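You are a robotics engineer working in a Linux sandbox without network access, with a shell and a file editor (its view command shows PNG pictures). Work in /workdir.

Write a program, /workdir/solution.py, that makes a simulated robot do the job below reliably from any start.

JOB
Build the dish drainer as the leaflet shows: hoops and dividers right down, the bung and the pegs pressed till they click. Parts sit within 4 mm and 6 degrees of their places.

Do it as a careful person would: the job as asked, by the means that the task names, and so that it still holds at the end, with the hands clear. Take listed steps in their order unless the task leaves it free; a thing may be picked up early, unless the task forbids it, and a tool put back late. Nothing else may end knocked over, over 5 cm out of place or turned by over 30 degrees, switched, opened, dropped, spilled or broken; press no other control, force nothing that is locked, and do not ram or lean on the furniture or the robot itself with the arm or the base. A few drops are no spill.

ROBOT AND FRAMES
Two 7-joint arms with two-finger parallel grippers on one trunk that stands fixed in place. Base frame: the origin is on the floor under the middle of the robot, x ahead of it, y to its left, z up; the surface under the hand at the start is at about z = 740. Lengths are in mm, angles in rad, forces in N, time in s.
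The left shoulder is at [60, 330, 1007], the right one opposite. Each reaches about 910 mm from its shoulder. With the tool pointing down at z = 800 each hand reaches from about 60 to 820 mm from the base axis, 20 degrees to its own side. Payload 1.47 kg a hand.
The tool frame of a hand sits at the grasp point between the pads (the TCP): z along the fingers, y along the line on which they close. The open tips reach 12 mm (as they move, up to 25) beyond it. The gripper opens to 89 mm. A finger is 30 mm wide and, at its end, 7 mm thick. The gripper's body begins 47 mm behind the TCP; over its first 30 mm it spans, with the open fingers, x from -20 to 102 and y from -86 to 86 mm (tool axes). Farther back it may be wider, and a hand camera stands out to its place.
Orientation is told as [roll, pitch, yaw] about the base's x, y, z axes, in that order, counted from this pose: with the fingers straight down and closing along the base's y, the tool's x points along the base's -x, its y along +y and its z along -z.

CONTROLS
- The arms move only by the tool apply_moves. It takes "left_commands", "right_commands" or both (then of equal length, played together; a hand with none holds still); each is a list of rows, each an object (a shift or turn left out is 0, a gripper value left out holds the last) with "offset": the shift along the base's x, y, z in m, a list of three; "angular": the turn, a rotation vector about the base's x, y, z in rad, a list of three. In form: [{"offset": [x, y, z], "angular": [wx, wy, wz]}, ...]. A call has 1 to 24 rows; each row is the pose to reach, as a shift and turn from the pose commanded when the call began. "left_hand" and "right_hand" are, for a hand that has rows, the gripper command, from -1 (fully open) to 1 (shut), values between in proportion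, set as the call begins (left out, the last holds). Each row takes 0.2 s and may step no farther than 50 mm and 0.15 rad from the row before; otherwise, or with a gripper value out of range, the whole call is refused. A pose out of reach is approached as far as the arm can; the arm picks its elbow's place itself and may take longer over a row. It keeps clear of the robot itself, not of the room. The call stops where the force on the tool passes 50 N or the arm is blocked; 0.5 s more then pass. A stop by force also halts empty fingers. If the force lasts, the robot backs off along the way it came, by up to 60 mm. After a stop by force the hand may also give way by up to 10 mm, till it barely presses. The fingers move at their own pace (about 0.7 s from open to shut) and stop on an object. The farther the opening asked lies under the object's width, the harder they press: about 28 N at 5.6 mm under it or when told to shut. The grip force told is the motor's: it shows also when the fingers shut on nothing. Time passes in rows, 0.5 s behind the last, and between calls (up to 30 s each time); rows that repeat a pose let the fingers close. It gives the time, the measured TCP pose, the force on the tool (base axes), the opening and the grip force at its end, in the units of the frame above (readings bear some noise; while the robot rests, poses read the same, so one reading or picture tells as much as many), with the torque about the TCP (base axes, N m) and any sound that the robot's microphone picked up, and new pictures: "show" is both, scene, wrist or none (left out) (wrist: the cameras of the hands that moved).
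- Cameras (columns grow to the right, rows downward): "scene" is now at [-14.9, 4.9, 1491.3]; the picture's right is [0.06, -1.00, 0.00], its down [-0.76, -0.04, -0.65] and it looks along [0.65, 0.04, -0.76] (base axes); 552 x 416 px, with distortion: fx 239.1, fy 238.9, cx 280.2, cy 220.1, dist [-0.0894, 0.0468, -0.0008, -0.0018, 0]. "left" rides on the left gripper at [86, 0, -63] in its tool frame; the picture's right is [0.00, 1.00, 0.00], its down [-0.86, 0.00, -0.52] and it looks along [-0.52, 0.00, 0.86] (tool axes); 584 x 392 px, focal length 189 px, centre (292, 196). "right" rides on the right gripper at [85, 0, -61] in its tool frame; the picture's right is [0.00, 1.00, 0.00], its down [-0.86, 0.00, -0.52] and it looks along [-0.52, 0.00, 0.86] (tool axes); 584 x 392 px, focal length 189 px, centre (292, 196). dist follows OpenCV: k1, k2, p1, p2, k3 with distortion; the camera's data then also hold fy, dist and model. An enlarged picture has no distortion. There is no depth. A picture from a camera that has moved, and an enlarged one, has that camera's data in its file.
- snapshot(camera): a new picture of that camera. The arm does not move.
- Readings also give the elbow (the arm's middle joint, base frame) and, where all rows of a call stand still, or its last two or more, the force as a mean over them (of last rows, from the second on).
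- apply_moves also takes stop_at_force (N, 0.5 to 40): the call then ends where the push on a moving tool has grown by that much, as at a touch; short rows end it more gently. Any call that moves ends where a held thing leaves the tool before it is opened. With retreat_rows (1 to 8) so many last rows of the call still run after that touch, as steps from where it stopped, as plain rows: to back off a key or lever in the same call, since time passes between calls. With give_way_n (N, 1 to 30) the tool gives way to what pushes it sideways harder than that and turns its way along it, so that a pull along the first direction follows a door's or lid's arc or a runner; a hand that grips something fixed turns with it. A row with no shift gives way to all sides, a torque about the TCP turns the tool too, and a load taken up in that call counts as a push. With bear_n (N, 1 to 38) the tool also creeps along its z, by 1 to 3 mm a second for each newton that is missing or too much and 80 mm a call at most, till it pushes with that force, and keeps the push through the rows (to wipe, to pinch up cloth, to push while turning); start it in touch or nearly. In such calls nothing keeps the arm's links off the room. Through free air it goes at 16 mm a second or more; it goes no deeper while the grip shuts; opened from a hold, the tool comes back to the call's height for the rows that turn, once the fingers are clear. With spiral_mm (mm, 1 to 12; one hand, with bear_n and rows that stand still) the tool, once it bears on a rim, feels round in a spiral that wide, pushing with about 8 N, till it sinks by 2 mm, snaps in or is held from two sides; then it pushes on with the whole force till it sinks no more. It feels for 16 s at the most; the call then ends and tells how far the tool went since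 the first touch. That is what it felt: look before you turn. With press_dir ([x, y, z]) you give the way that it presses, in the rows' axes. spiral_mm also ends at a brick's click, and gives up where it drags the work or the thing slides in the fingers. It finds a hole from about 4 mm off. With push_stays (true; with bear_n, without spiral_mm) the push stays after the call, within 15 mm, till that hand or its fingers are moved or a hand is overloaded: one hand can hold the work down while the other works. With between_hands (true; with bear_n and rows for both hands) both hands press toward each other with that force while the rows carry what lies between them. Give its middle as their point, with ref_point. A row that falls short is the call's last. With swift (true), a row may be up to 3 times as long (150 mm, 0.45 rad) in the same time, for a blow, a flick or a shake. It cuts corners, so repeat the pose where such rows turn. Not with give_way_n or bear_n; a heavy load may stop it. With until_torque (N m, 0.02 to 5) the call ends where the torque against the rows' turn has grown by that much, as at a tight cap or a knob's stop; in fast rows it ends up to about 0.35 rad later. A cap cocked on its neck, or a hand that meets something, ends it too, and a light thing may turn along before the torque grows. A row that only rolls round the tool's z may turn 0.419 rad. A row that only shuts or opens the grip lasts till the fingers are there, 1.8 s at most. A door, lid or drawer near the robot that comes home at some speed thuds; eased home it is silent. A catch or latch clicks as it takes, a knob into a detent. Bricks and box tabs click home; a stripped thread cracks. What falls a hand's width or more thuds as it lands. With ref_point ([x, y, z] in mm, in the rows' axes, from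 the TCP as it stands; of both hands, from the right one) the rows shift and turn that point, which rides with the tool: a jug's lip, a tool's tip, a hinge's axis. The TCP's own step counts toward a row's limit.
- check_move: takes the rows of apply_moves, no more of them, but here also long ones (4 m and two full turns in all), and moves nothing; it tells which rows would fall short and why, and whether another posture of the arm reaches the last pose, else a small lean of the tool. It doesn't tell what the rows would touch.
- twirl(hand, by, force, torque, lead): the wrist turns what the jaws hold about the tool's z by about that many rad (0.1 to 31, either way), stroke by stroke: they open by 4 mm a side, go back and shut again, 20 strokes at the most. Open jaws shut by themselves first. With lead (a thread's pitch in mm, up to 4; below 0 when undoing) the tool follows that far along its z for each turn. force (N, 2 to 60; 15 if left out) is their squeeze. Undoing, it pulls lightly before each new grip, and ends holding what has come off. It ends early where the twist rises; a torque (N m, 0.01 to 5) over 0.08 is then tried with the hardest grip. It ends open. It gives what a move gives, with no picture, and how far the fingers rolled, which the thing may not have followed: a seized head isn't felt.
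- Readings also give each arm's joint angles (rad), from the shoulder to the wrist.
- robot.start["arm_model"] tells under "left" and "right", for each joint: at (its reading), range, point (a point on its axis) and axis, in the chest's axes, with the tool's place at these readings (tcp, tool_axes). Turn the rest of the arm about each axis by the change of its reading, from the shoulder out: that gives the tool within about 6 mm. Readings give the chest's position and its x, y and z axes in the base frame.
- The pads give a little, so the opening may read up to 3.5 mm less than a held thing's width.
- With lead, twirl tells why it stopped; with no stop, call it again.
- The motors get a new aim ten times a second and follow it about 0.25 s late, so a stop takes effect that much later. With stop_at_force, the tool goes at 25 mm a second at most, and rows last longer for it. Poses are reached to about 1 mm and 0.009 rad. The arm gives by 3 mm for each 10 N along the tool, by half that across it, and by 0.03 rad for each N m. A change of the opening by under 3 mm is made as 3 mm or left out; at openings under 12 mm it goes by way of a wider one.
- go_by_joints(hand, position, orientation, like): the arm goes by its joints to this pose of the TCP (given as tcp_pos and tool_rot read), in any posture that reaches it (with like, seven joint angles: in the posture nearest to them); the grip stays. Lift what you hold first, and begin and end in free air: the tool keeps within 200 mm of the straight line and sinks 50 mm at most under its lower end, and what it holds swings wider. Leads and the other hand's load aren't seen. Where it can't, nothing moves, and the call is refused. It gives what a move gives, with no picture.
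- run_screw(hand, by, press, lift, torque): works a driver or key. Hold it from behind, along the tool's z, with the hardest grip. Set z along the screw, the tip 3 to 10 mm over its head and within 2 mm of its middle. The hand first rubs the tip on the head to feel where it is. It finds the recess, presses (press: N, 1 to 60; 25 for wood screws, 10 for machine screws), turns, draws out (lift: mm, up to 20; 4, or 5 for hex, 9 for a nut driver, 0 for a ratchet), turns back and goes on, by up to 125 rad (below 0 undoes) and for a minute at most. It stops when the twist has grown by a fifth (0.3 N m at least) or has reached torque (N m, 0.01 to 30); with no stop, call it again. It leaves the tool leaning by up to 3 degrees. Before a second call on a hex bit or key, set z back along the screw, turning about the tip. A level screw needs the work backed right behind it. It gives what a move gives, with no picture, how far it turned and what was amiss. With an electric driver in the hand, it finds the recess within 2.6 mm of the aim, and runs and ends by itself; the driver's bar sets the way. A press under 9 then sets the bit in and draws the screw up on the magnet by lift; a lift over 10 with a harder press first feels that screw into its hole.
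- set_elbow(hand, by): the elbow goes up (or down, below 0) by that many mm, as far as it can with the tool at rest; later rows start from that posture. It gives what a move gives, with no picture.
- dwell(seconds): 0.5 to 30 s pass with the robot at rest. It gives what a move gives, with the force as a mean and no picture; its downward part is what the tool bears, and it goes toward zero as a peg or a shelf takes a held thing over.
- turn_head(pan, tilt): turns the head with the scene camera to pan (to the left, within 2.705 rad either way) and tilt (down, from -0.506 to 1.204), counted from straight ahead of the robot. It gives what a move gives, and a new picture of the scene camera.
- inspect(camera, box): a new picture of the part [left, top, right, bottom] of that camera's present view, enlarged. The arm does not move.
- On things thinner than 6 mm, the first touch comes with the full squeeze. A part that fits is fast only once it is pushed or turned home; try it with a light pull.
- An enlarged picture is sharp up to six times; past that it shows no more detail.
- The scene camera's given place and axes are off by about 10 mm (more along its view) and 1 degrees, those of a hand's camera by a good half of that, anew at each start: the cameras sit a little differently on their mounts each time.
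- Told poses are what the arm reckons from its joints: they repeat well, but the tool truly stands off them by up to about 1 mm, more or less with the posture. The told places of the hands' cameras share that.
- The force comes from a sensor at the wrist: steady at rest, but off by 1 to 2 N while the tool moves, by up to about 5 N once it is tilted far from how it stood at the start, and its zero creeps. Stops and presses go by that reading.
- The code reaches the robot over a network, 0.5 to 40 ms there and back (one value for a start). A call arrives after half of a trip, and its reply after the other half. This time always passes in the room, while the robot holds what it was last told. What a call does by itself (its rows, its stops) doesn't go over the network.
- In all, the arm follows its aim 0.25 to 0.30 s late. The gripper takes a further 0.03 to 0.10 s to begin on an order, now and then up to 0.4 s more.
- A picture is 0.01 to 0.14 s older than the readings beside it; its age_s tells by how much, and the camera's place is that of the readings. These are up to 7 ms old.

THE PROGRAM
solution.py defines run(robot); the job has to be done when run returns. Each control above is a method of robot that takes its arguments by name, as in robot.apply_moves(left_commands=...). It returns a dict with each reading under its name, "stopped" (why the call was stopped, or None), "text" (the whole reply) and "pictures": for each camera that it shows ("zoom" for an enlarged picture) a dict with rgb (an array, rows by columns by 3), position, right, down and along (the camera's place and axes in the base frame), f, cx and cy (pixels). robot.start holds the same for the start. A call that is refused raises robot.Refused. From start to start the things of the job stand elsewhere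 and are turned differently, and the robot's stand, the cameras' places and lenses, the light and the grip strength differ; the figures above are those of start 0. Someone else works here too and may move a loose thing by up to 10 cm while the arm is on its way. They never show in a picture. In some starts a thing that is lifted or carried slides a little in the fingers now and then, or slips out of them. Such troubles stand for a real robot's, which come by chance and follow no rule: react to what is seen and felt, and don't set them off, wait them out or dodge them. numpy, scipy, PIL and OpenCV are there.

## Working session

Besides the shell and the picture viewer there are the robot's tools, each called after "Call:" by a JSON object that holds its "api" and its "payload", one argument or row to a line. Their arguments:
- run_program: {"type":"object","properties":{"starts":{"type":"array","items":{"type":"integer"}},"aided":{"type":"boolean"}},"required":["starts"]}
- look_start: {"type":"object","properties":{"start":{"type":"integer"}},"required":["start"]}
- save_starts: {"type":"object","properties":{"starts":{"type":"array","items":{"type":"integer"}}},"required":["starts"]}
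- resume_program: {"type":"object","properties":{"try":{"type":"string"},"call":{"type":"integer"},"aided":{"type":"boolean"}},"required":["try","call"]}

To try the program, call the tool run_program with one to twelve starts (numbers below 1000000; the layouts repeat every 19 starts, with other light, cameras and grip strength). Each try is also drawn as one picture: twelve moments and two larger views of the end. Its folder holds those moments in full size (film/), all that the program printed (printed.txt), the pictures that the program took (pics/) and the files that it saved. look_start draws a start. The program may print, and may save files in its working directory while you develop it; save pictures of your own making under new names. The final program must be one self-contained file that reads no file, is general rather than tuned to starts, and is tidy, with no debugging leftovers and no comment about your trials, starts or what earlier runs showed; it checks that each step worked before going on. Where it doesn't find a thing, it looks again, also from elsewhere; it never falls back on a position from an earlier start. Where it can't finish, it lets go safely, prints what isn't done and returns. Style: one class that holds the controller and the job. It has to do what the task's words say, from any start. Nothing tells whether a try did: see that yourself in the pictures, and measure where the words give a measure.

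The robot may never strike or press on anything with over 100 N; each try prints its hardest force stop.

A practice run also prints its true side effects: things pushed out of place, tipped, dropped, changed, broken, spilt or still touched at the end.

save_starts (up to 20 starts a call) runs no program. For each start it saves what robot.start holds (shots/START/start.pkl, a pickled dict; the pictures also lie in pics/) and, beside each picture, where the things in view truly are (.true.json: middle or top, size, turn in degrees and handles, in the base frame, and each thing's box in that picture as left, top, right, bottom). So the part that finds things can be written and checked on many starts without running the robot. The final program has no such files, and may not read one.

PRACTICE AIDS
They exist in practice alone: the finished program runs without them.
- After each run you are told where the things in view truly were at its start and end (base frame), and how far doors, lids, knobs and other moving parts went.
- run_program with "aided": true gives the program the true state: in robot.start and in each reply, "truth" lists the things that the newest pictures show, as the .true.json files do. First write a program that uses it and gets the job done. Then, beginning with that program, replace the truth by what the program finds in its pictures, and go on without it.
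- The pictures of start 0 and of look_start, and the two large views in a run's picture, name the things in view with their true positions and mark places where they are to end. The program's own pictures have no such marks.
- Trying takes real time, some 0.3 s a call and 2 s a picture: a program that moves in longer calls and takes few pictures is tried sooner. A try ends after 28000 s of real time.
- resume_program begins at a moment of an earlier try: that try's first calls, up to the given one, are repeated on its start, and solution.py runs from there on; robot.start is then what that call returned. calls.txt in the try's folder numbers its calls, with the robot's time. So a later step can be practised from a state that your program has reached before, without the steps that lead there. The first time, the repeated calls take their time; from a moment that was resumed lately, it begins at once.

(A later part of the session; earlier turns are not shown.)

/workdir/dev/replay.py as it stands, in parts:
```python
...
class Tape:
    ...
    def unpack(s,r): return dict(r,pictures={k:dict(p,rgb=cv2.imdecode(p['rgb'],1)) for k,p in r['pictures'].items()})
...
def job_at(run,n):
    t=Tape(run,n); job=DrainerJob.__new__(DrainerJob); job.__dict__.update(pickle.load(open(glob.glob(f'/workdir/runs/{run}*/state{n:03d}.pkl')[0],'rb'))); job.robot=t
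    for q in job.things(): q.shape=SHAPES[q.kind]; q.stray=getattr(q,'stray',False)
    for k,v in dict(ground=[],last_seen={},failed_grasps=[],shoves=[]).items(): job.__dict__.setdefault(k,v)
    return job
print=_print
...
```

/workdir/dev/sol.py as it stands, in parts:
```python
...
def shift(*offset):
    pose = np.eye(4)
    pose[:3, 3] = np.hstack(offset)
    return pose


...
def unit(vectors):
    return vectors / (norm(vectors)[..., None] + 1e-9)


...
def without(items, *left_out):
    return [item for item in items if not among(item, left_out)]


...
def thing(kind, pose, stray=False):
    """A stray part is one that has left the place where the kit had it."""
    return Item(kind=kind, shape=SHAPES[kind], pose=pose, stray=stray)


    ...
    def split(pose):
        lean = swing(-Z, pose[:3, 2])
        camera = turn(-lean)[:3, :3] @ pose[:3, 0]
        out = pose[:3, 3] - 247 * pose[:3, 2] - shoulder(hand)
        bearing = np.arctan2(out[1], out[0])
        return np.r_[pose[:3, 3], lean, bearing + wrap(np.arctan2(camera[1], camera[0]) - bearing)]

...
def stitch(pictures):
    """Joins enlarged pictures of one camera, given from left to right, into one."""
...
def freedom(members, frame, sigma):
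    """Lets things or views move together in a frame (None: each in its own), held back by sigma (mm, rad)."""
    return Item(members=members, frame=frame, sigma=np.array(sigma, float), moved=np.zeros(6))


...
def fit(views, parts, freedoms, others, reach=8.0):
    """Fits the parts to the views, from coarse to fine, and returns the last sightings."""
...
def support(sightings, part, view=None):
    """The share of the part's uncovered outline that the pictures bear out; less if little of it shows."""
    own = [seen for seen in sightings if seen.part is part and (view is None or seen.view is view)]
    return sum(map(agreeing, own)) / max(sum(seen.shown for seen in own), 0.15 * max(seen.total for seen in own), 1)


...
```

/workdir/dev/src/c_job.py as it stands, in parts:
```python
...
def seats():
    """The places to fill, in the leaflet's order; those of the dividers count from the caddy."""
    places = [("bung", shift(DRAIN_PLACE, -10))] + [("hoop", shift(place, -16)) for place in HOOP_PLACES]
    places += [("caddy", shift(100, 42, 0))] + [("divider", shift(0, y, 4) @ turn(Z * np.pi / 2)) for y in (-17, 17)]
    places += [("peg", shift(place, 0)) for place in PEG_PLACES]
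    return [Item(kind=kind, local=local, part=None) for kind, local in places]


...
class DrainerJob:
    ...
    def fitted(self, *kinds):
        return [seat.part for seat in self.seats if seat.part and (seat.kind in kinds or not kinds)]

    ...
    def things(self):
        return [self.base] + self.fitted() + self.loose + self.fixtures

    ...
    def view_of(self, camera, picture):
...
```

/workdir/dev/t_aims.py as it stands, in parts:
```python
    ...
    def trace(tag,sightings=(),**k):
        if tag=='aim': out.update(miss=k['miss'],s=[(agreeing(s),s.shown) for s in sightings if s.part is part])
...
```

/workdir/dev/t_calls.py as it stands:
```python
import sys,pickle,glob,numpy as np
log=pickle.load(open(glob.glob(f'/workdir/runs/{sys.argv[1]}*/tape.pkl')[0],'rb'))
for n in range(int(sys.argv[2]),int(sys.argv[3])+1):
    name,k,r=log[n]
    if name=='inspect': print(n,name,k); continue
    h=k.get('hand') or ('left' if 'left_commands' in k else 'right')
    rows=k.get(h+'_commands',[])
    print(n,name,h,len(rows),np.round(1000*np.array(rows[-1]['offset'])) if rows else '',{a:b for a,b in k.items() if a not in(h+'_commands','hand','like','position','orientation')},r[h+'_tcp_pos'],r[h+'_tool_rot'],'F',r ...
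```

Call:
{"api": "run_program", "payload": {
  "starts": [93,94,95,96,97,98,100,101]
}}

```text
start 93: the program ran to its end; ended at 457 s after 348 calls; force stops 0; side effects: none; picture: runs/041_start93/film.png
truly, at the start (base frame, mm): drainer base middle [596.0, 172.0, 769.0], turned -90.0 degrees; plate hoop middle [678.0, 376.0, 802.0], turned -90.0 degrees; plate hoop middle [678.0, 419.0, 802.0], turned -90.0 degrees; plate hoop middle [678.0, 462.0, 802.0], turned -90.0 degrees; plate hoop middle [678.0, 505.0, 802.0], turned -90.0 degrees; plate hoop middle [679.0, 548.0, 802.0], turned -90.0 degrees; flatware caddy middle [675.0, -276.0, 788.0], turned -151.0 degrees; caddy divider middle [523.0, 402.0, 800.0], turned -90.0 degrees; caddy divider middle [523.0, 482.0, 800.0], turned -90.0 degrees; glass peg middle [505.0, -28.0, 803.0], turned -90.0 degrees; glass peg middle [505.0, -86.0, 803.0], turned -90.0 degrees; glass peg middle [504.0, -144.0, 803.0], turned -90.0 degrees; glass peg middle [504.0, -202.0, 803.0], turned -90.0 degrees; drain bung middle [602.0, -154.0, 767.0], turned -122.0 degrees; beige kit board middle [606.0, 172.0, 758.0], turned -90.0 degrees; dish drainer leaflet middle [890.0, 158.0, 873.0], turned -90.0 degrees
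truly, at the end (base frame, mm): drainer base middle [596.0, 172.0, 769.0], turned -90.0 degrees; plate hoop middle [638.0, 154.0, 808.0], turned -90.0 degrees; plate hoop middle [638.0, 187.0, 808.0], turned -90.0 degrees; plate hoop middle [638.0, 222.0, 808.0], turned -91.0 degrees; plate hoop middle [638.0, 256.0, 808.0], turned -91.0 degrees; plate hoop middle [639.0, 289.0, 808.0], turned -90.0 degrees; flatware caddy middle [638.0, 71.0, 814.0], turned -90.0 degrees; caddy divider middle [655.0, 71.0, 826.0], turned -89.0 degrees; caddy divider middle [620.0, 71.0, 826.0], turned -90.0 degrees; glass peg middle [527.0, 290.0, 826.0], turned -62.0 degrees; glass peg middle [527.0, 226.0, 826.0], turned -73.0 degrees; glass peg middle [526.0, 162.0, 826.0], turned -78.0 degrees; glass peg middle [526.0, 98.0, 826.0], turned -62.0 degrees; drain bung middle [526.0, 50.0, 779.0], turned -112.0 degrees
The drainer is built.
calls 348 real 679 cpu 43

start 94: the program ran to its end; ended at 565 s after 394 calls; force stops 0; side effects: none; picture: runs/041_start94/film.png
truly, at the start (base frame, mm): drainer base middle [576.0, 14.0, 769.0], turned 171.0 degrees; plate hoop middle [682.0, 260.0, 802.0], turned -90.0 degrees; plate hoop middle [682.0, 303.0, 802.0], turned -90.0 degrees; plate hoop middle [682.0, 346.0, 802.0], turned -90.0 degrees; plate hoop middle [682.0, 389.0, 802.0], turned -90.0 degrees; plate hoop middle [682.0, 432.0, 802.0], turned -90.0 degrees; flatware caddy middle [586.0, -284.0, 792.0], turned -17.0 degrees; caddy divider middle [527.0, 284.0, 800.0], turned -90.0 degrees; caddy divider middle [527.0, 364.0, 800.0], turned -90.0 degrees; glass peg middle [513.0, -146.0, 803.0], turned -90.0 degrees; glass peg middle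 [513.0, -204.0, 803.0], turned -90.0 degrees; glass peg middle [513.0, -262.0, 803.0], turned -90.0 degrees; glass peg middle [513.0, -320.0, 803.0], turned -90.0 degrees; drain bung middle [663.0, -286.0, 767.0], turned -90.0 degrees; beige kit board middle [612.0, 54.0, 758.0], turned -90.0 degrees
truly, at the end (base frame, mm): drainer base middle [576.0, 14.0, 770.0], turned 171.0 degrees; plate hoop middle [686.0, -45.0, 808.0], turned 171.0 degrees; plate hoop middle [652.0, -40.0, 808.0], turned 171.0 degrees; plate hoop middle [619.0, -35.0, 808.0], turned 171.0 degrees; plate hoop middle [585.0, -30.0, 808.0], turned 172.0 degrees; plate hoop middle [552.0, -24.0, 808.0], turned 172.0 degrees; flatware caddy middle [470.0, -12.0, 814.0], turned -9.0 degrees; caddy divider middle [468.0, -29.0, 826.0], turned 171.0 degrees; caddy divider middle [473.0, 6.0, 826.0], turned 171.0 degrees; glass peg middle [703.0, 65.0, 826.0], turned -55.0 degrees; glass peg middle [640.0, 74.0, 826.0], turned -54.0 degrees; glass peg middle [576.0, 84.0, 826.0], turned -24.0 degrees; glass peg middle [512.0, 93.0, 826.0], turned -53.0 degrees; drain bung middle [466.0, 102.0, 779.0], turned -84.0 degrees
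The drainer is built.
calls 394 real 839 cpu 51

start 95: the program ran to its end; ended at 633 s after 441 calls; force stops 0; side effects: none; picture: runs/041_start95/film.png
truly, at the start (base frame, mm): drainer base middle [588.0, 60.0, 769.0], turned -170.0 degrees; plate hoop middle [680.0, 308.0, 802.0], turned -90.0 degrees; plate hoop middle [679.0, 351.0, 802.0], turned -90.0 degrees; plate hoop middle [679.0, 394.0, 802.0], turned -90.0 degrees; plate hoop middle [679.0, 437.0, 802.0], turned -90.0 degrees; plate hoop middle [679.0, 480.0, 802.0], turned -90.0 degrees; flatware caddy middle [592.0, -233.0, 792.0], turned 26.0 degrees; caddy divider middle [524.0, 332.0, 800.0], turned -90.0 degrees; caddy divider middle [524.0, 412.0, 800.0], turned -90.0 degrees; glass peg middle [511.0, -98.0, 803.0], turned -90.0 degrees; glass peg middle [511.0, -156.0, 803.0], turned -90.0 degrees; glass peg middle [512.0, -214.0, 803.0], turned -90.0 degrees; glass peg middle [512.0, -272.0, 803.0], turned -90.0 degrees; drain bung middle [704.0, -247.0, 767.0], turned 45.0 degrees; beige kit board middle [610.0, 103.0, 758.0], turned -90.0 degrees
truly, at the end (base frame, mm): drainer base middle [587.0, 60.0, 769.0], turned -170.0 degrees; plate hoop middle [710.0, 40.0, 808.0], turned -170.0 degrees; plate hoop middle [677.0, 34.0, 808.0], turned -169.0 degrees; plate hoop middle [644.0, 28.0, 808.0], turned -169.0 degrees; plate hoop middle [610.0, 21.0, 808.0], turned 10.0 degrees; plate hoop middle [577.0, 16.0, 808.0], turned -169.0 degrees; flatware caddy middle [496.0, -1.0, 814.0], turned 10.0 degrees; caddy divider middle [498.0, -17.0, 826.0], turned -170.0 degrees; caddy divider middle [492.0, 17.0, 826.0], turned -170.0 degrees; glass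 peg middle [691.0, 150.0, 826.0], turned -61.0 degrees; glass peg middle [628.0, 138.0, 826.0], turned -2.0 degrees; glass peg middle [565.0, 127.0, 826.0], turned -4.0 degrees; glass peg middle [500.0, 114.0, 826.0], turned -51.0 degrees; drain bung middle [455.0, 107.0, 779.0], turned 63.0 degrees
  HEARD 140 thud
  STOP 140 stopped in row 14 (left hand): the held thing left the tool; the commanded pose is now the measured one
Setback: the hoop slipped.
The drainer is built.
calls 441 real 914 cpu 62

start 96: the program ran to its end; ended at 524 s after 388 calls; force stops 0; side effects: none; picture: runs/041_start96/film.png
truly, at the start (base frame, mm): drainer base middle [679.0, 78.0, 769.0], turned -89.0 degrees; plate hoop middle [757.0, 284.0, 802.0], turned -89.0 degrees; plate hoop middle [756.0, 327.0, 802.0], turned -89.0 degrees; plate hoop middle [756.0, 370.0, 802.0], turned -89.0 degrees; plate hoop middle [755.0, 413.0, 802.0], turned -89.0 degrees; plate hoop middle [755.0, 456.0, 802.0], turned -89.0 degrees; flatware caddy middle [829.0, -231.0, 792.0], turned 49.0 degrees; caddy divider middle [601.0, 307.0, 800.0], turned -89.0 degrees; caddy divider middle [601.0, 387.0, 800.0], turned -89.0 degrees; glass peg middle [591.0, -123.0, 803.0], turned -89.0 degrees; glass peg middle [591.0, -181.0, 803.0], turned -89.0 degrees; glass peg middle [592.0, -239.0, 803.0], turned -89.0 degrees; glass peg middle [593.0, -297.0, 803.0], turned -89.0 degrees; drain bung middle [695.0, -236.0, 767.0], turned 96.0 degrees; cocoa mix pack middle [435.0, -845.0, 758.0], turned 0.0 degrees
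truly, at the end (base frame, mm): drainer base middle [679.0, 78.0, 769.0], turned -89.0 degrees; plate hoop middle [721.0, 61.0, 808.0], turned -89.0 degrees; plate hoop middle [720.0, 95.0, 808.0], turned -89.0 degrees; plate hoop middle [720.0, 128.0, 808.0], turned -89.0 degrees; plate hoop middle [719.0, 162.0, 808.0], turned -90.0 degrees; plate hoop middle [719.0, 197.0, 808.0], turned -89.0 degrees; flatware caddy middle [721.0, -22.0, 814.0], turned 90.0 degrees; caddy divider middle [738.0, -23.0, 826.0], turned -90.0 degrees; caddy divider middle [704.0, -23.0, 826.0], turned -90.0 degrees; glass peg middle [608.0, 195.0, 826.0], turned -56.0 degrees; glass peg middle [608.0, 131.0, 826.0], turned -134.0 degrees; glass peg middle [609.0, 67.0, 826.0], turned -75.0 degrees; glass peg middle [610.0, 3.0, 826.0], turned -63.0 degrees; drain bung middle [610.0, -45.0, 780.0], turned 122.0 degrees
Setback: the caddy doesn't sit in its place.
The drainer is built.
calls 388 real 775 cpu 49

start 97: the program ran to its end; ended at 766 s after 511 calls; force stops 13, the hardest at 66 N; side effects: none; picture: runs/041_start97/film.png
truly, at the start (base frame, mm): drainer base middle [624.0, 38.0, 769.0], turned 91.0 degrees; plate hoop middle [676.0, 260.0, 802.0], turned -91.0 degrees; plate hoop middle [677.0, 303.0, 802.0], turned -91.0 degrees; plate hoop middle [678.0, 346.0, 802.0], turned -91.0 degrees; plate hoop middle [679.0, 389.0, 802.0], turned -91.0 degrees; plate hoop middle [680.0, 432.0, 802.0], turned -91.0 degrees; flatware caddy middle [740.0, -246.0, 792.0], turned -119.0 degrees; caddy divider middle [522.0, 288.0, 800.0], turned -91.0 degrees; caddy divider middle [524.0, 368.0, 800.0], turned -91.0 degrees; glass peg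 middle [498.0, -141.0, 803.0], turned -91.0 degrees; glass peg middle [497.0, -199.0, 803.0], turned -91.0 degrees; glass peg middle [495.0, -257.0, 803.0], turned -91.0 degrees; glass peg middle [494.0, -315.0, 803.0], turned -91.0 degrees; drain bung middle [608.0, -333.0, 767.0], turned -137.0 degrees; beige kit board middle [602.0, 56.0, 758.0], turned -91.0 degrees
truly, at the end (base frame, mm): drainer base middle [624.0, 37.0, 769.0], turned 91.0 degrees; plate hoop middle [584.0, -81.0, 808.0], turned -89.0 degrees; plate hoop middle [583.0, -47.0, 808.0], turned -89.0 degrees; plate hoop middle [583.0, -13.0, 808.0], turned -89.0 degrees; plate hoop middle [582.0, 21.0, 808.0], turned -89.0 degrees; plate hoop middle [581.0, 55.0, 808.0], turned -89.0 degrees; flatware caddy middle [581.0, 136.0, 814.0], turned -89.0 degrees; caddy divider middle [599.0, 137.0, 826.0], turned -89.0 degrees; caddy divider middle [564.0, 136.0, 826.0], turned -89.0 degrees; glass peg middle [693.0, 112.0, 826.0], turned -63.0 degrees; glass peg middle [694.0, 48.0, 826.0], turned -70.0 degrees; glass peg middle [695.0, -16.0, 826.0], turned -135.0 degrees; glass peg middle [696.0, -80.0, 826.0], turned -78.0 degrees; drain bung middle [692.0, 160.0, 779.0], turned -159.0 degrees
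 tool passed its limit at 62 N (the readings are from after the stop); the commanded pose is now the mea
Setback: the left hand was stopped: stopped in row 1 (left hand): the force on the tool passed its limit at 62 N (the readings are from after the stop); the commanded pose is now the measured one.
  STOP 459 stopped in row 1 (left hand): the force on the tool passed its limit at 58 N (the readings are from after the stop); the commanded pose is now the mea
Setback: the left hand was stopped: stopped in row 1 (left hand): the force on the tool passed its limit at 58 N (the readings are from after the stop); the commanded pose is now the measured one.
  STOP 469 stopped in row 1 (left hand): the force on the tool passed its limit at 58 N (the readings are from after the stop); the commanded pose is now the mea
Setback: the left hand was stopped: stopped in row 1 (left hand): the force on the tool passed its limit at 58 N (the readings are from after the stop); the commanded pose is now the measured one.
  STOP 479 stopped in row 1 (left hand): the force on the tool passed its limit at 57 N (the readings are from after the stop); the commanded pose is now the mea
Setback: the left hand was stopped: stopped in row 1 (left hand): the force on the tool passed its limit at 57 N (the readings are from after the stop); the commanded pose is now the measured one.
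  STOP 489 stopped in row 1 (left hand): the force on the tool passed its limit at 57 N (the readings are from after the stop); the commanded pose is now the mea
Setback: the left hand was stopped: stopped in row 1 (left hand): the force on the tool passed its limit at 57 N (the readings are from after the stop); the commanded pose is now the measured one.
  STOP 499 stopped in row 1 (left hand): the force on the tool passed its limit at 57 N (the readings are from after the stop); the commanded pose is now the mea
Setback: the left hand was stopped: stopped in row 1 (left hand): the force on the tool passed its limit at 57 N (the readings are from after the stop); the commanded pose is now the measured one.
  STOP 509 stopped in row 1 (left hand): the force on the tool passed its limit at 57 N (the readings are from after the stop); the commanded pose is now the mea
Setback: the left hand was stopped: stopped in row 1 (left hand): the force on the tool passed its limit at 57 N (the readings are from after the stop); the commanded pose is now the measured one.
Not done: caddy
calls 511 real 1752 cpu 793

start 98: the program ran to its end; ended at 458 s after 352 calls; force stops 0; side effects: none; picture: runs/041_start98/film.png
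truly, at the start (base frame, mm): drainer base middle [571.0, 39.0, 769.0], turned -86.0 degrees; plate hoop middle [637.0, 249.0, 802.0], turned -86.0 degrees; plate hoop middle [634.0, 292.0, 802.0], turned -86.0 degrees; plate hoop middle [631.0, 335.0, 802.0], turned -86.0 degrees; plate hoop middle [628.0, 378.0, 802.0], turned -86.0 degrees; plate hoop middle [625.0, 421.0, 802.0], turned -86.0 degrees; flatware caddy middle [749.0, -248.0, 792.0], turned 14.0 degrees; caddy divider middle [481.0, 264.0, 800.0], turned -86.0 degrees; caddy divider middle [475.0, 343.0, 800.0], turned -86.0 degrees; glass peg middle [495.0, -166.0, 803.0], turned -86.0 degrees; glass peg middle [499.0, -224.0, 803.0], turned -86.0 degrees; glass peg middle [503.0, -282.0, 803.0], turned -86.0 degrees; glass peg middle [507.0, -340.0, 803.0], turned -86.0 degrees; drain bung middle [668.0, -356.0, 767.0], turned 169.0 degrees; beige kit board middle [581.0, 40.0, 758.0], turned -86.0 degrees
truly, at the end (base frame, mm): drainer base middle [571.0, 39.0, 769.0], turned -86.0 degrees; plate hoop middle [614.0, 24.0, 808.0], turned -86.0 degrees; plate hoop middle [611.0, 58.0, 808.0], turned -86.0 degrees; plate hoop middle [609.0, 92.0, 808.0], turned -86.0 degrees; plate hoop middle [606.0, 126.0, 808.0], turned -86.0 degrees; plate hoop middle [604.0, 160.0, 808.0], turned -86.0 degrees; flatware caddy middle [621.0, -58.0, 814.0], turned 94.0 degrees; caddy divider middle [638.0, -57.0, 826.0], turned -86.0 degrees; caddy divider middle [603.0, -59.0, 826.0], turned -86.0 degrees; glass peg middle [493.0, 152.0, 826.0], turned -67.0 degrees; glass peg middle [497.0, 88.0, 826.0], turned -65.0 degrees; glass peg middle [502.0, 24.0, 826.0], turned -70.0 degrees; glass peg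 middle [506.0, -40.0, 826.0], turned -55.0 degrees; drain bung middle [510.0, -88.0, 779.0], turned 170.0 degrees
The drainer is built.
calls 352 real 683 cpu 42

start 100: the program ran to its end; ended at 519 s after 377 calls; force stops 0; side effects: none; picture: runs/041_start100/film.png
truly, at the start (base frame, mm): drainer base middle [628.0, 53.0, 769.0], turned 81.0 degrees; plate hoop middle [659.0, 248.0, 802.0], turned -90.0 degrees; plate hoop middle [659.0, 291.0, 802.0], turned -90.0 degrees; plate hoop middle [659.0, 334.0, 802.0], turned -90.0 degrees; plate hoop middle [659.0, 377.0, 802.0], turned -90.0 degrees; plate hoop middle [659.0, 420.0, 802.0], turned -90.0 degrees; flatware caddy middle [696.0, -190.0, 792.0], turned -63.0 degrees; caddy divider middle [504.0, 273.0, 800.0], turned -90.0 degrees; caddy divider middle [504.0, 353.0, 800.0], turned -90.0 degrees; glass peg middle [487.0, -156.0, 803.0], turned -90.0 degrees; glass peg middle [487.0, -214.0, 803.0], turned -90.0 degrees; glass peg middle [487.0, -272.0, 803.0], turned -90.0 degrees; glass peg middle [487.0, -330.0, 803.0], turned -90.0 degrees; drain bung middle [594.0, -293.0, 767.0], turned -66.0 degrees
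truly, at the end (base frame, mm): drainer base middle [628.0, 53.0, 769.0], turned 81.0 degrees; plate hoop middle [569.0, -57.0, 808.0], turned -99.0 degrees; plate hoop middle [574.0, -23.0, 808.0], turned -98.0 degrees; plate hoop middle [579.0, 11.0, 808.0], turned -99.0 degrees; plate hoop middle [584.0, 44.0, 808.0], turned -99.0 degrees; plate hoop middle [589.0, 78.0, 808.0], turned -99.0 degrees; flatware caddy middle [602.0, 158.0, 814.0], turned -99.0 degrees; caddy divider middle [619.0, 155.0, 826.0], turned -99.0 degrees; caddy divider middle [584.0, 161.0, 826.0], turned -99.0 degrees; glass peg middle [708.0, 116.0, 826.0], turned -56.0 degrees; glass peg middle [699.0, 52.0, 826.0], turned -66.0 degrees; glass peg middle [689.0, -11.0, 826.0], turned -134.0 degrees; glass peg middle [679.0, -74.0, 826.0], turned -68.0 degrees
Setback: the caddy is not where it was.
The drainer is built.
calls 377 real 756 cpu 49

start 101: the program ran to its end; ended at 465 s after 348 calls; force stops 0; side effects: none; picture: runs/041_start101/film.png
truly, at the start (base frame, mm): drainer base middle [650.0, 105.0, 769.0], turned -90.0 degrees; plate hoop middle [730.0, 310.0, 802.0], turned -90.0 degrees; plate hoop middle [730.0, 353.0, 802.0], turned -90.0 degrees; plate hoop middle [730.0, 396.0, 802.0], turned -90.0 degrees; plate hoop middle [730.0, 439.0, 802.0], turned -90.0 degrees; plate hoop middle [730.0, 482.0, 802.0], turned -90.0 degrees; flatware caddy middle [715.0, -338.0, 789.0], turned -28.0 degrees; caddy divider middle [575.0, 335.0, 800.0], turned -90.0 degrees; caddy divider middle [575.0, 415.0, 800.0], turned -90.0 degrees; glass peg middle [560.0, -95.0, 803.0], turned -90.0 degrees; glass peg middle [560.0, -153.0,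 803.0], turned -90.0 degrees; glass peg middle [560.0, -211.0, 803.0], turned -90.0 degrees; glass peg middle [560.0, -269.0, 803.0], turned -90.0 degrees; drain bung middle [685.0, -212.0, 767.0], turned 50.0 degrees
truly, at the end (base frame, mm): drainer base middle [650.0, 105.0, 769.0], turned -90.0 degrees; plate hoop middle [692.0, 88.0, 808.0], turned -90.0 degrees; plate hoop middle [691.0, 122.0, 808.0], turned -90.0 degrees; plate hoop middle [691.0, 156.0, 808.0], turned -90.0 degrees; plate hoop middle [691.0, 189.0, 808.0], turned -90.0 degrees; plate hoop middle [691.0, 224.0, 808.0], turned -90.0 degrees; flatware caddy middle [692.0, 5.0, 814.0], turned 91.0 degrees; caddy divider middle [709.0, 6.0, 826.0], turned -89.0 degrees; caddy divider middle [674.0, 6.0, 826.0], turned -89.0 degrees; glass peg middle [579.0, 223.0, 826.0], turned -58.0 degrees; glass peg middle [579.0, 159.0, 826.0], turned -72.0 degrees; glass peg middle [579.0, 95.0, 827.0], turned -74.0 degrees; glass peg middle [579.0, 31.0, 826.0], turned -61.0 degrees; drain bung middle [580.0, -17.0, 780.0], turned 59.0 degrees
The drainer is built.
calls 348 real 696 cpu 44
```

```bash
cd /workdir; for r in runs/041_*; do echo -n "$r: "; grep "cand fitted" $r/trace.txt | tail -13 | awk '{printf "%s %s/%s %s %s | ", substr($3,1,3),$4,$5,$6,$7}'; echo; done; grep -v "cand" runs/041_start97/trace.txt | awk '$1+0>=345 || /^Setback/' | cut -c1-210 | head -24
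```

```text
runs/041_start100: bun 6/34 1.0 0.2 | hoo 110/125 1.0 0.5 | hoo 107/124 1.0 0.6 | hoo 109/129 1.0 0.8 | hoo 120/142 0.97 0.5 | hoo 128/150 0.98 0.9 | cad 98/169 0.94 0.5 | div 23/76 1.0 0.5 | div 8/77 0.69 0.9 | peg 58/69 1.0 0.4 | peg 61/68 1.0 0.2 | peg 59/68 1.0 0.1 | peg 69/69 1.0 0.3 | 
runs/041_start101: bun 32/37 1.0 0.5 | hoo 118/140 0.99 0.8 | hoo 101/142 0.97 0.9 | hoo 113/134 1.0 1.5 | hoo 101/122 0.99 1.3 | hoo 99/115 1.0 1.2 | cad 100/131 0.93 0.5 | div 2/72 0.19 2.5 | div 22/72 1.0 1.1 | peg 67/67 1.0 0.2 | peg 66/66 1.0 0.3 | peg 66/66 1.0 0.7 | peg 65/65 1.0 0.6 | 
runs/041_start93: bun 39/42 1.0 0.2 | hoo 125/153 1.0 0.8 | hoo 93/152 0.99 0.9 | hoo 113/152 0.99 0.9 | hoo 106/146 0.92 1.1 | hoo 120/141 0.97 1.6 | cad 86/142 0.94 1.2 | div 23/75 1.0 1.0 | div 3/76 0.26 3.9 | peg 71/71 1.0 0.1 | peg 70/70 1.0 0.3 | peg 69/69 1.0 0.1 | peg 69/69 1.0 0.4 | 
runs/041_start94: bun 39/39 1.0 0.7 | hoo 91/165 0.99 0.6 | hoo 63/165 0.95 0.8 | hoo 63/172 1.0 0.6 | hoo 69/174 1.0 1.5 | hoo 90/177 1.0 1.2 | cad 123/190 0.94 1.9 | div 21/72 1.0 2.6 | div 21/72 1.0 3.2 | peg 51/66 1.0 0.6 | peg 41/68 1.0 0.4 | peg 52/68 1.0 0.3 | peg 62/68 1.0 1.1 | 
runs/041_start95: bun 39/42 1.0 0.2 | hoo 98/171 1.0 0.7 | hoo 64/171 1.0 0.5 | hoo 63/171 1.0 0.5 | hoo 65/174 1.0 1.0 | hoo 87/177 1.0 0.7 | cad 116/184 0.84 1.2 | div 20/72 1.0 1.5 | div 20/72 1.0 1.4 | peg 36/69 1.0 1.0 | peg 13/69 1.0 0.8 | peg 18/70 1.0 0.9 | peg 46/70 0.98 0.3 | 
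runs/041_start96: bun 31/37 1.0 0.8 | hoo 119/139 0.96 1.4 | hoo 105/134 0.95 1.8 | hoo 85/113 1.0 1.5 | hoo 96/113 1.0 1.5 | hoo 85/113 1.0 1.4 | cad 87/133 1.0 0.6 | div 22/73 1.0 0.7 | div 4/74 0.27 5.8 | peg 68/68 1.0 0.1 | peg 68/68 1.0 0.1 | peg 67/67 1.0 0.1 | peg 68/68 1.0 0.1 | 
runs/041_start97: peg 57/67 1.0 0.1 | bun 3/35 0.57 0.6 | hoo 106/125 1.0 0.9 | hoo 104/121 1.0 1.2 | hoo 106/122 1.0 0.8 | hoo 129/143 1.0 0.6 | hoo 104/119 1.0 1.0 | div 23/75 1.0 2.7 | div 5/76 0.44 2.0 | peg 59/68 1.0 0.1 | peg 60/67 0.98 0.2 | peg 59/67 1.0 0.2 | peg 57/67 1.0 0.1 | 
runs/041_start98: bun 37/41 1.0 0.3 | hoo 98/130 1.0 1.2 | hoo 105/122 1.0 1.3 | hoo 94/119 0.99 1.4 | hoo 132/146 1.0 1.0 | hoo 88/119 0.99 1.4 | cad 113/164 0.95 0.3 | div 23/77 1.0 0.7 | div 4/77 0.35 1.5 | peg 70/70 1.0 0.2 | peg 68/68 0.97 0.2 | peg 68/68 1.0 0.1 | peg 68/68 0.97 0.2 | 
345 t476 press miss [-0.6 -0.1 -6.9] [ 0.2 -0.2 -0.1] p [696.  -79.6 868.2] F [ 0.3  1.  -4.8] gap 14.9 g 27.7 
349 t479 check r:peg 55/59 r:bas 0/0 s:peg 89/89 s:bas 19/19 miss [0.  0.3 0.5] [ 0.4  0.2 -0. ]
354 t484 locate
368 t512 stray l:cad 91/128 l:cad 118/150 l:cad 23/81 s:cad 49/93 at [597.8 140.3 801.3] d [-40.7 -30.1  28.7] up [99. -0. 14.] foot 742.4
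368 t512 survey base [624.   37.2 774.5] 91.1 cad[598 140 801] n1
Setback: no hand could take a caddy as it lay.
371 t512 locate
384 t566 stray l:cad 90/115 l:cad 106/142 l:cad 2/46 s:cad 59/95 at [593.6 137.8 802.1] d [-42.6 -31.8  29.6] up [100.   1.   5.] foot 747.7
384 t566 survey base [624.1  37.2 774.5] 91.0 cad[594 138 802] n1
384 t566 plan caddy left tilt 38 cost 258 q4 1.97 q7 0.9 lay_down pinch [-20.   0.  40.] w 80 overlap 4.5
388 t577 look l:cad 93/136 s:cad 56/83 at [592.2 138.1 802.4] d [-1.4  0.3  0.3] up [100.  -3.  -0.] foot 750.2
Setback: the left hand was stopped: stopped in row 1 (left hand): the force on the tool passed its limit at 51 N (the readings are from after the stop); the commanded pose is now the measured one.
394 t584 survey base [624.2  37.2 774.4] 91.1 cad[592 138 802] n1
394 t584 plan caddy left tilt 38 cost 252 q4 1.90 q7 -2.1 lay_down pinch [-20.   0.  40.] w 80 overlap 7.0
398 t592 look l:cad 169/172 s:cad 47/81 at [593.2 135.6 802.1] d [ 1.1 -2.5 -0.3] up [100.   2.   0.] foot 749.8
Setback: the left hand was stopped: stopped in row 1 (left hand): the force on the tool passed its limit at 60 N (the readings are from after the stop); the commanded pose is now the measured one.
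404 t598 survey base [624.2  37.1 774.4] 91.1 cad[593 136 802] n1
404 t598 plan caddy left tilt 38 cost 250 q4 1.93 q7 1.0 lay_down pinch [-20.   0.  40.] w 80 overlap 7.0
408 t608 look l:cad 76/121 s:cad 55/79 at [592.5 137.  802.1] d [-0.7  1.3 -0. ] up [100.  -2.  -0.] foot 749.9
Setback: the left hand was stopped: stopped in row 1 (left hand): the force on the tool passed its limit at 63 N (the readings are from after the stop); the commanded pose is now the measured one.
414 t614 survey base [624.2  37.2 774.4] 91.1 cad[593 137 802] n1
414 t614 plan caddy left tilt 38 cost 252 q4 1.91 q7 -2.1 lay_down pinch [-20.   0.  40.] w 80 overlap 7.0
418 t623 look l:cad 165/171 s:cad 45/79 at [593.4 135.8 802.1] d [ 0.9 -1.1 -0. ] up [100.   2.   0.] foot 749.7
Setback: the left hand was stopped: stopped in row 1 (left hand): the force on the tool passed its limit at 58 N (the readings are from after the stop); the commanded pose is now the measured one.
```

```bash
cd /workdir; grep "cand fitted" runs/041_start97/trace.txt | head -13 | awk '{printf "%s %s/%s %s %s | ", substr($3,1,3),$4,$5,$6,$7}'; echo; grep -v cand runs/041_start97/trace.txt | grep -n "cad" | head -12 | cut -c1-220; ls runs/041_start97/pics | sed -n 1,400p | grep -E "^35[0-9]" | head; cd dev; python3 t_calls.py 041_start97 384 392 | cut -c1-250
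```

```text
bun 5/35 0.95 0.7 | hoo 106/125 1.0 1.0 | hoo 104/121 1.0 1.4 | hoo 105/121 1.0 1.0 | hoo 129/144 1.0 0.7 | hoo 103/119 1.0 1.2 | cad 127/162 0.57 8.1 | div 23/75 1.0 1.4 | div 6/76 0.53 4.3 | peg 59/68 1.0 0.2 | peg 59/66 0.98 0.5 | peg 59/67 1.0 0.3 | peg 57/67 1.0 0.1 | 
12:31 t55 survey base [624.2  37.7 774.4] 91.3 cad[ 744 -248  788] bun[ 607 -333  768] n13
83:164 t229 plan caddy right tilt 8 cost 13 q4 1.27 q7 0.7
84:171 t240 look r:cad 189/232 s:cad 143/240 at [ 739.9 -245.9  791.7] d [-4.5  1.7  3.5] up [  4.  -2. 100.]
86:180 t254 aim r:cad 135/150 r:bas 0/0 s:cad 93/135 s:bas 36/36 [-0.4  0.1  0. ][-0. -0. -0.] [0.4 0.1 0. ] miss [-1.3  0.3 -0.7] [-0.   2.7  0. ]
94:190 t269 check r:cad 187/203 r:bas 0/0 s:cad 78/113 s:bas 37/37 miss [-1.2  4.   1.1] [1.2 0.2 0.1]
98:204 t290 aim l:div 56/60 l:bas 23/23 l:cad 184/202 s:div 92/94 s:bas 76/76 s:cad 95/134 [ 0.3 -0.8 -0.2][-0. -0.  0.] [-0.1 -0.5  0.4] [-0.9 -0.6 -0. ][-0.  -0.  -0.3] miss [-0.1 -0.  -0.5] [0.1 0.  0.4]
108:224 t318 aim l:div 57/60 l:bas 24/24 l:cad 177/197 s:div 54/54 s:bas 76/76 s:cad 86/123 [ 0.5 -0.7  0.1][-0. -0.  0.] [-0.3 -0.5  0.3] [-1.  -0.3 -0. ][ 0.  0. -0.] miss [-0.  -0.2  0.1] [-0.  -0.2  0.8]
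187:368 t512 stray l:cad 91/128 l:cad 118/150 l:cad 23/81 s:cad 49/93 at [597.8 140.3 801.3] d [-40.7 -30.1  28.7] up [99. -0. 14.] foot 742.4
188:368 t512 survey base [624.   37.2 774.5] 91.1 cad[598 140 801] n1
189:Setback: no hand could take a caddy as it lay.
191:384 t566 stray l:cad 90/115 l:cad 106/142 l:cad 2/46 s:cad 59/95 at [593.6 137.8 802.1] d [-42.6 -31.8  29.6] up [100.   1.   5.] foot 747.7
192:384 t566 survey base [624.1  37.2 774.5] 91.0 cad[594 138 802] n1
357_zoom.json
357_zoom.png
358_zoom.json
358_zoom.png
384 inspect {'camera': 'scene', 'box': [203, 172, 295, 241]}
385 go_by_joints left 0  {} [593.0, 164.2, 990.3] [0.07, -0.663, -1.6] F [-0.1, -0.6, -0.7] gap 88.8  
386 apply_moves left 11 [  -0.    0. -135.] {} [593.5, 166.2, 864.9] [0.049, -0.665, -1.595] F [-5.5, 2.5, 17.7] gap 89.9  
387 inspect {'camera': 'left', 'box': [122, 85, 441, 300]}
388 inspect {'camera': 'scene', 'box': [211, 177, 303, 246]}
389 apply_moves left 1 [  1.  -2. -21.] {} [596.5, 167.0, 862.7] [-0.01, -0.672, -1.594] F [0.0, 1.2, 2.6] gap 89.9 stopped in row 1 (left hand): the force on the tool passed i 
390 apply_moves left 11 [  0.   0. 127.] {} [596.2, 165.4, 990.3] [0.007, -0.67, -1.602] F [0.1, -1.2, -0.5] gap 88.8  
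391 go_by_joints left 0  {} [220.2, 385.5, 1109.7] [-0.002, 0.002, -3.14] F [-0.7, -1.3, -1.2] gap 88.8  
392 inspect {'camera': 'scene', 'box': [71, 137, 269, 286]}
```

View /workdir/runs/041_start97/v368_stray.jpg

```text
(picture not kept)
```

```bash
cd /workdir/dev; cat > t_last.py <<'E'
exec(open('/workdir/dev/replay.py').read().split("if __name__")[0])
import copy
for run in sys.argv[1:]:
  for d in sorted(glob.glob(f'/workdir/runs/{run}*')):
    name=d.split('/')[-1]
    L=[l.split() for l in open(d+'/trace.txt') if l[0].isdigit()]
    ns=[int(l[0]) for l in L if l[2] in('survey','locate')]
    last_check=max(int(l[0]) for l in L if l[2]=='check')
    n=min(k for k in ns if k>last_check)
    j=job_at(name,n); t=j.robot; t.verbose=0
    if not j.fitted('caddy'):
        n0=max(int(l[0]) for l in L if l[2]=='plan' and int(l[0])<n); j0=job_at(name,n0)
        j.seats[6].part=j0.seats[6].part
    k=max(i for i in range(n+1) if t.log[i][0]=='inspect')
    view=j.view_of('scene',stitch([t.unpack(t.log[i][2])['pictures']['zoom'] for i in (k-2,k-1,k)]))
    out=[]
    for part in j.fitted():
        res=[]
        for off in (0,25):
            twin=thing(part.kind,shift(off*unit(np.array([1,1,0.])))@part.pose)
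            seen,=fit([view],[twin],[freedom([twin],twin.pose,(1,1,1,.01,.01,.01))],without(j.things(),part),3.0)
            res.append('--' if seen.shown<.15*seen.total else f'{support([seen],twin):.2f}')
        out.append(part.kind[0]+'/'.join(res))
    print(name[-8:],' '.join(out))
E
python3 t_last.py 041
```

```text
start100 b1.00/0.25 h1.00/0.00 h1.00/0.00 h1.00/0.00 h0.97/0.00 h0.98/0.03 c0.93/0.22 d1.00/0.03 d--/0.00 p1.00/0.00 p1.00/0.00 p1.00/0.00 p1.00/0.00
start101 b1.00/0.06 h0.99/0.04 h0.97/0.05 h1.00/0.04 h0.99/0.00 h1.00/0.00 c0.93/0.00 d--/0.03 d0.96/0.02 p1.00/0.00 p1.00/0.00 p1.00/0.00 p1.00/0.00
_start93 b1.00/0.03 h1.00/0.01 h0.98/0.02 h0.99/0.04 h0.93/0.03 h0.97/0.04 c0.94/0.01 d1.00/0.02 d--/0.00 p1.00/0.00 p1.00/0.00 p1.00/0.00 p1.00/0.00
_start94 b1.00/0.03 h0.97/0.03 h0.95/0.05 h1.00/0.05 h1.00/0.02 h1.00/0.04 c0.90/0.00 d1.00/0.00 d1.00/0.00 p1.00/0.00 p1.00/0.00 p1.00/0.00 p1.00/0.00
_start95 b1.00/0.00 h1.00/0.02 h1.00/0.06 h1.00/0.05 h1.00/0.00 h1.00/0.00 c0.83/0.16 d1.00/0.00 d1.00/0.00 p1.00/0.00 p1.00/0.00 p1.00/0.00 p1.00/0.00
_start96 b1.00/0.00 h0.97/0.02 h0.95/0.01 h1.00/0.00 h1.00/0.00 h1.00/0.00 c0.99/0.12 d1.00/0.05 d--/0.00 p1.00/0.00 p1.00/0.00 p1.00/0.00 p1.00/0.00
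_start97 b--/0.16 h1.00/0.00 h1.00/0.00 h1.00/0.00 h1.00/0.00 h1.00/0.00 c0.77/0.18 d1.00/0.00 d--/0.00 p1.00/0.00 p0.98/0.00 p1.00/0.00 p1.00/0.00
_start98 b1.00/0.06 h1.00/0.00 h1.00/0.00 h0.99/0.00 h1.00/0.00 h0.99/0.00 c0.96/0.13 d1.00/0.00 d--/0.00 p1.00/0.00 p0.97/0.00 p1.00/0.00 p0.97/0.00
```

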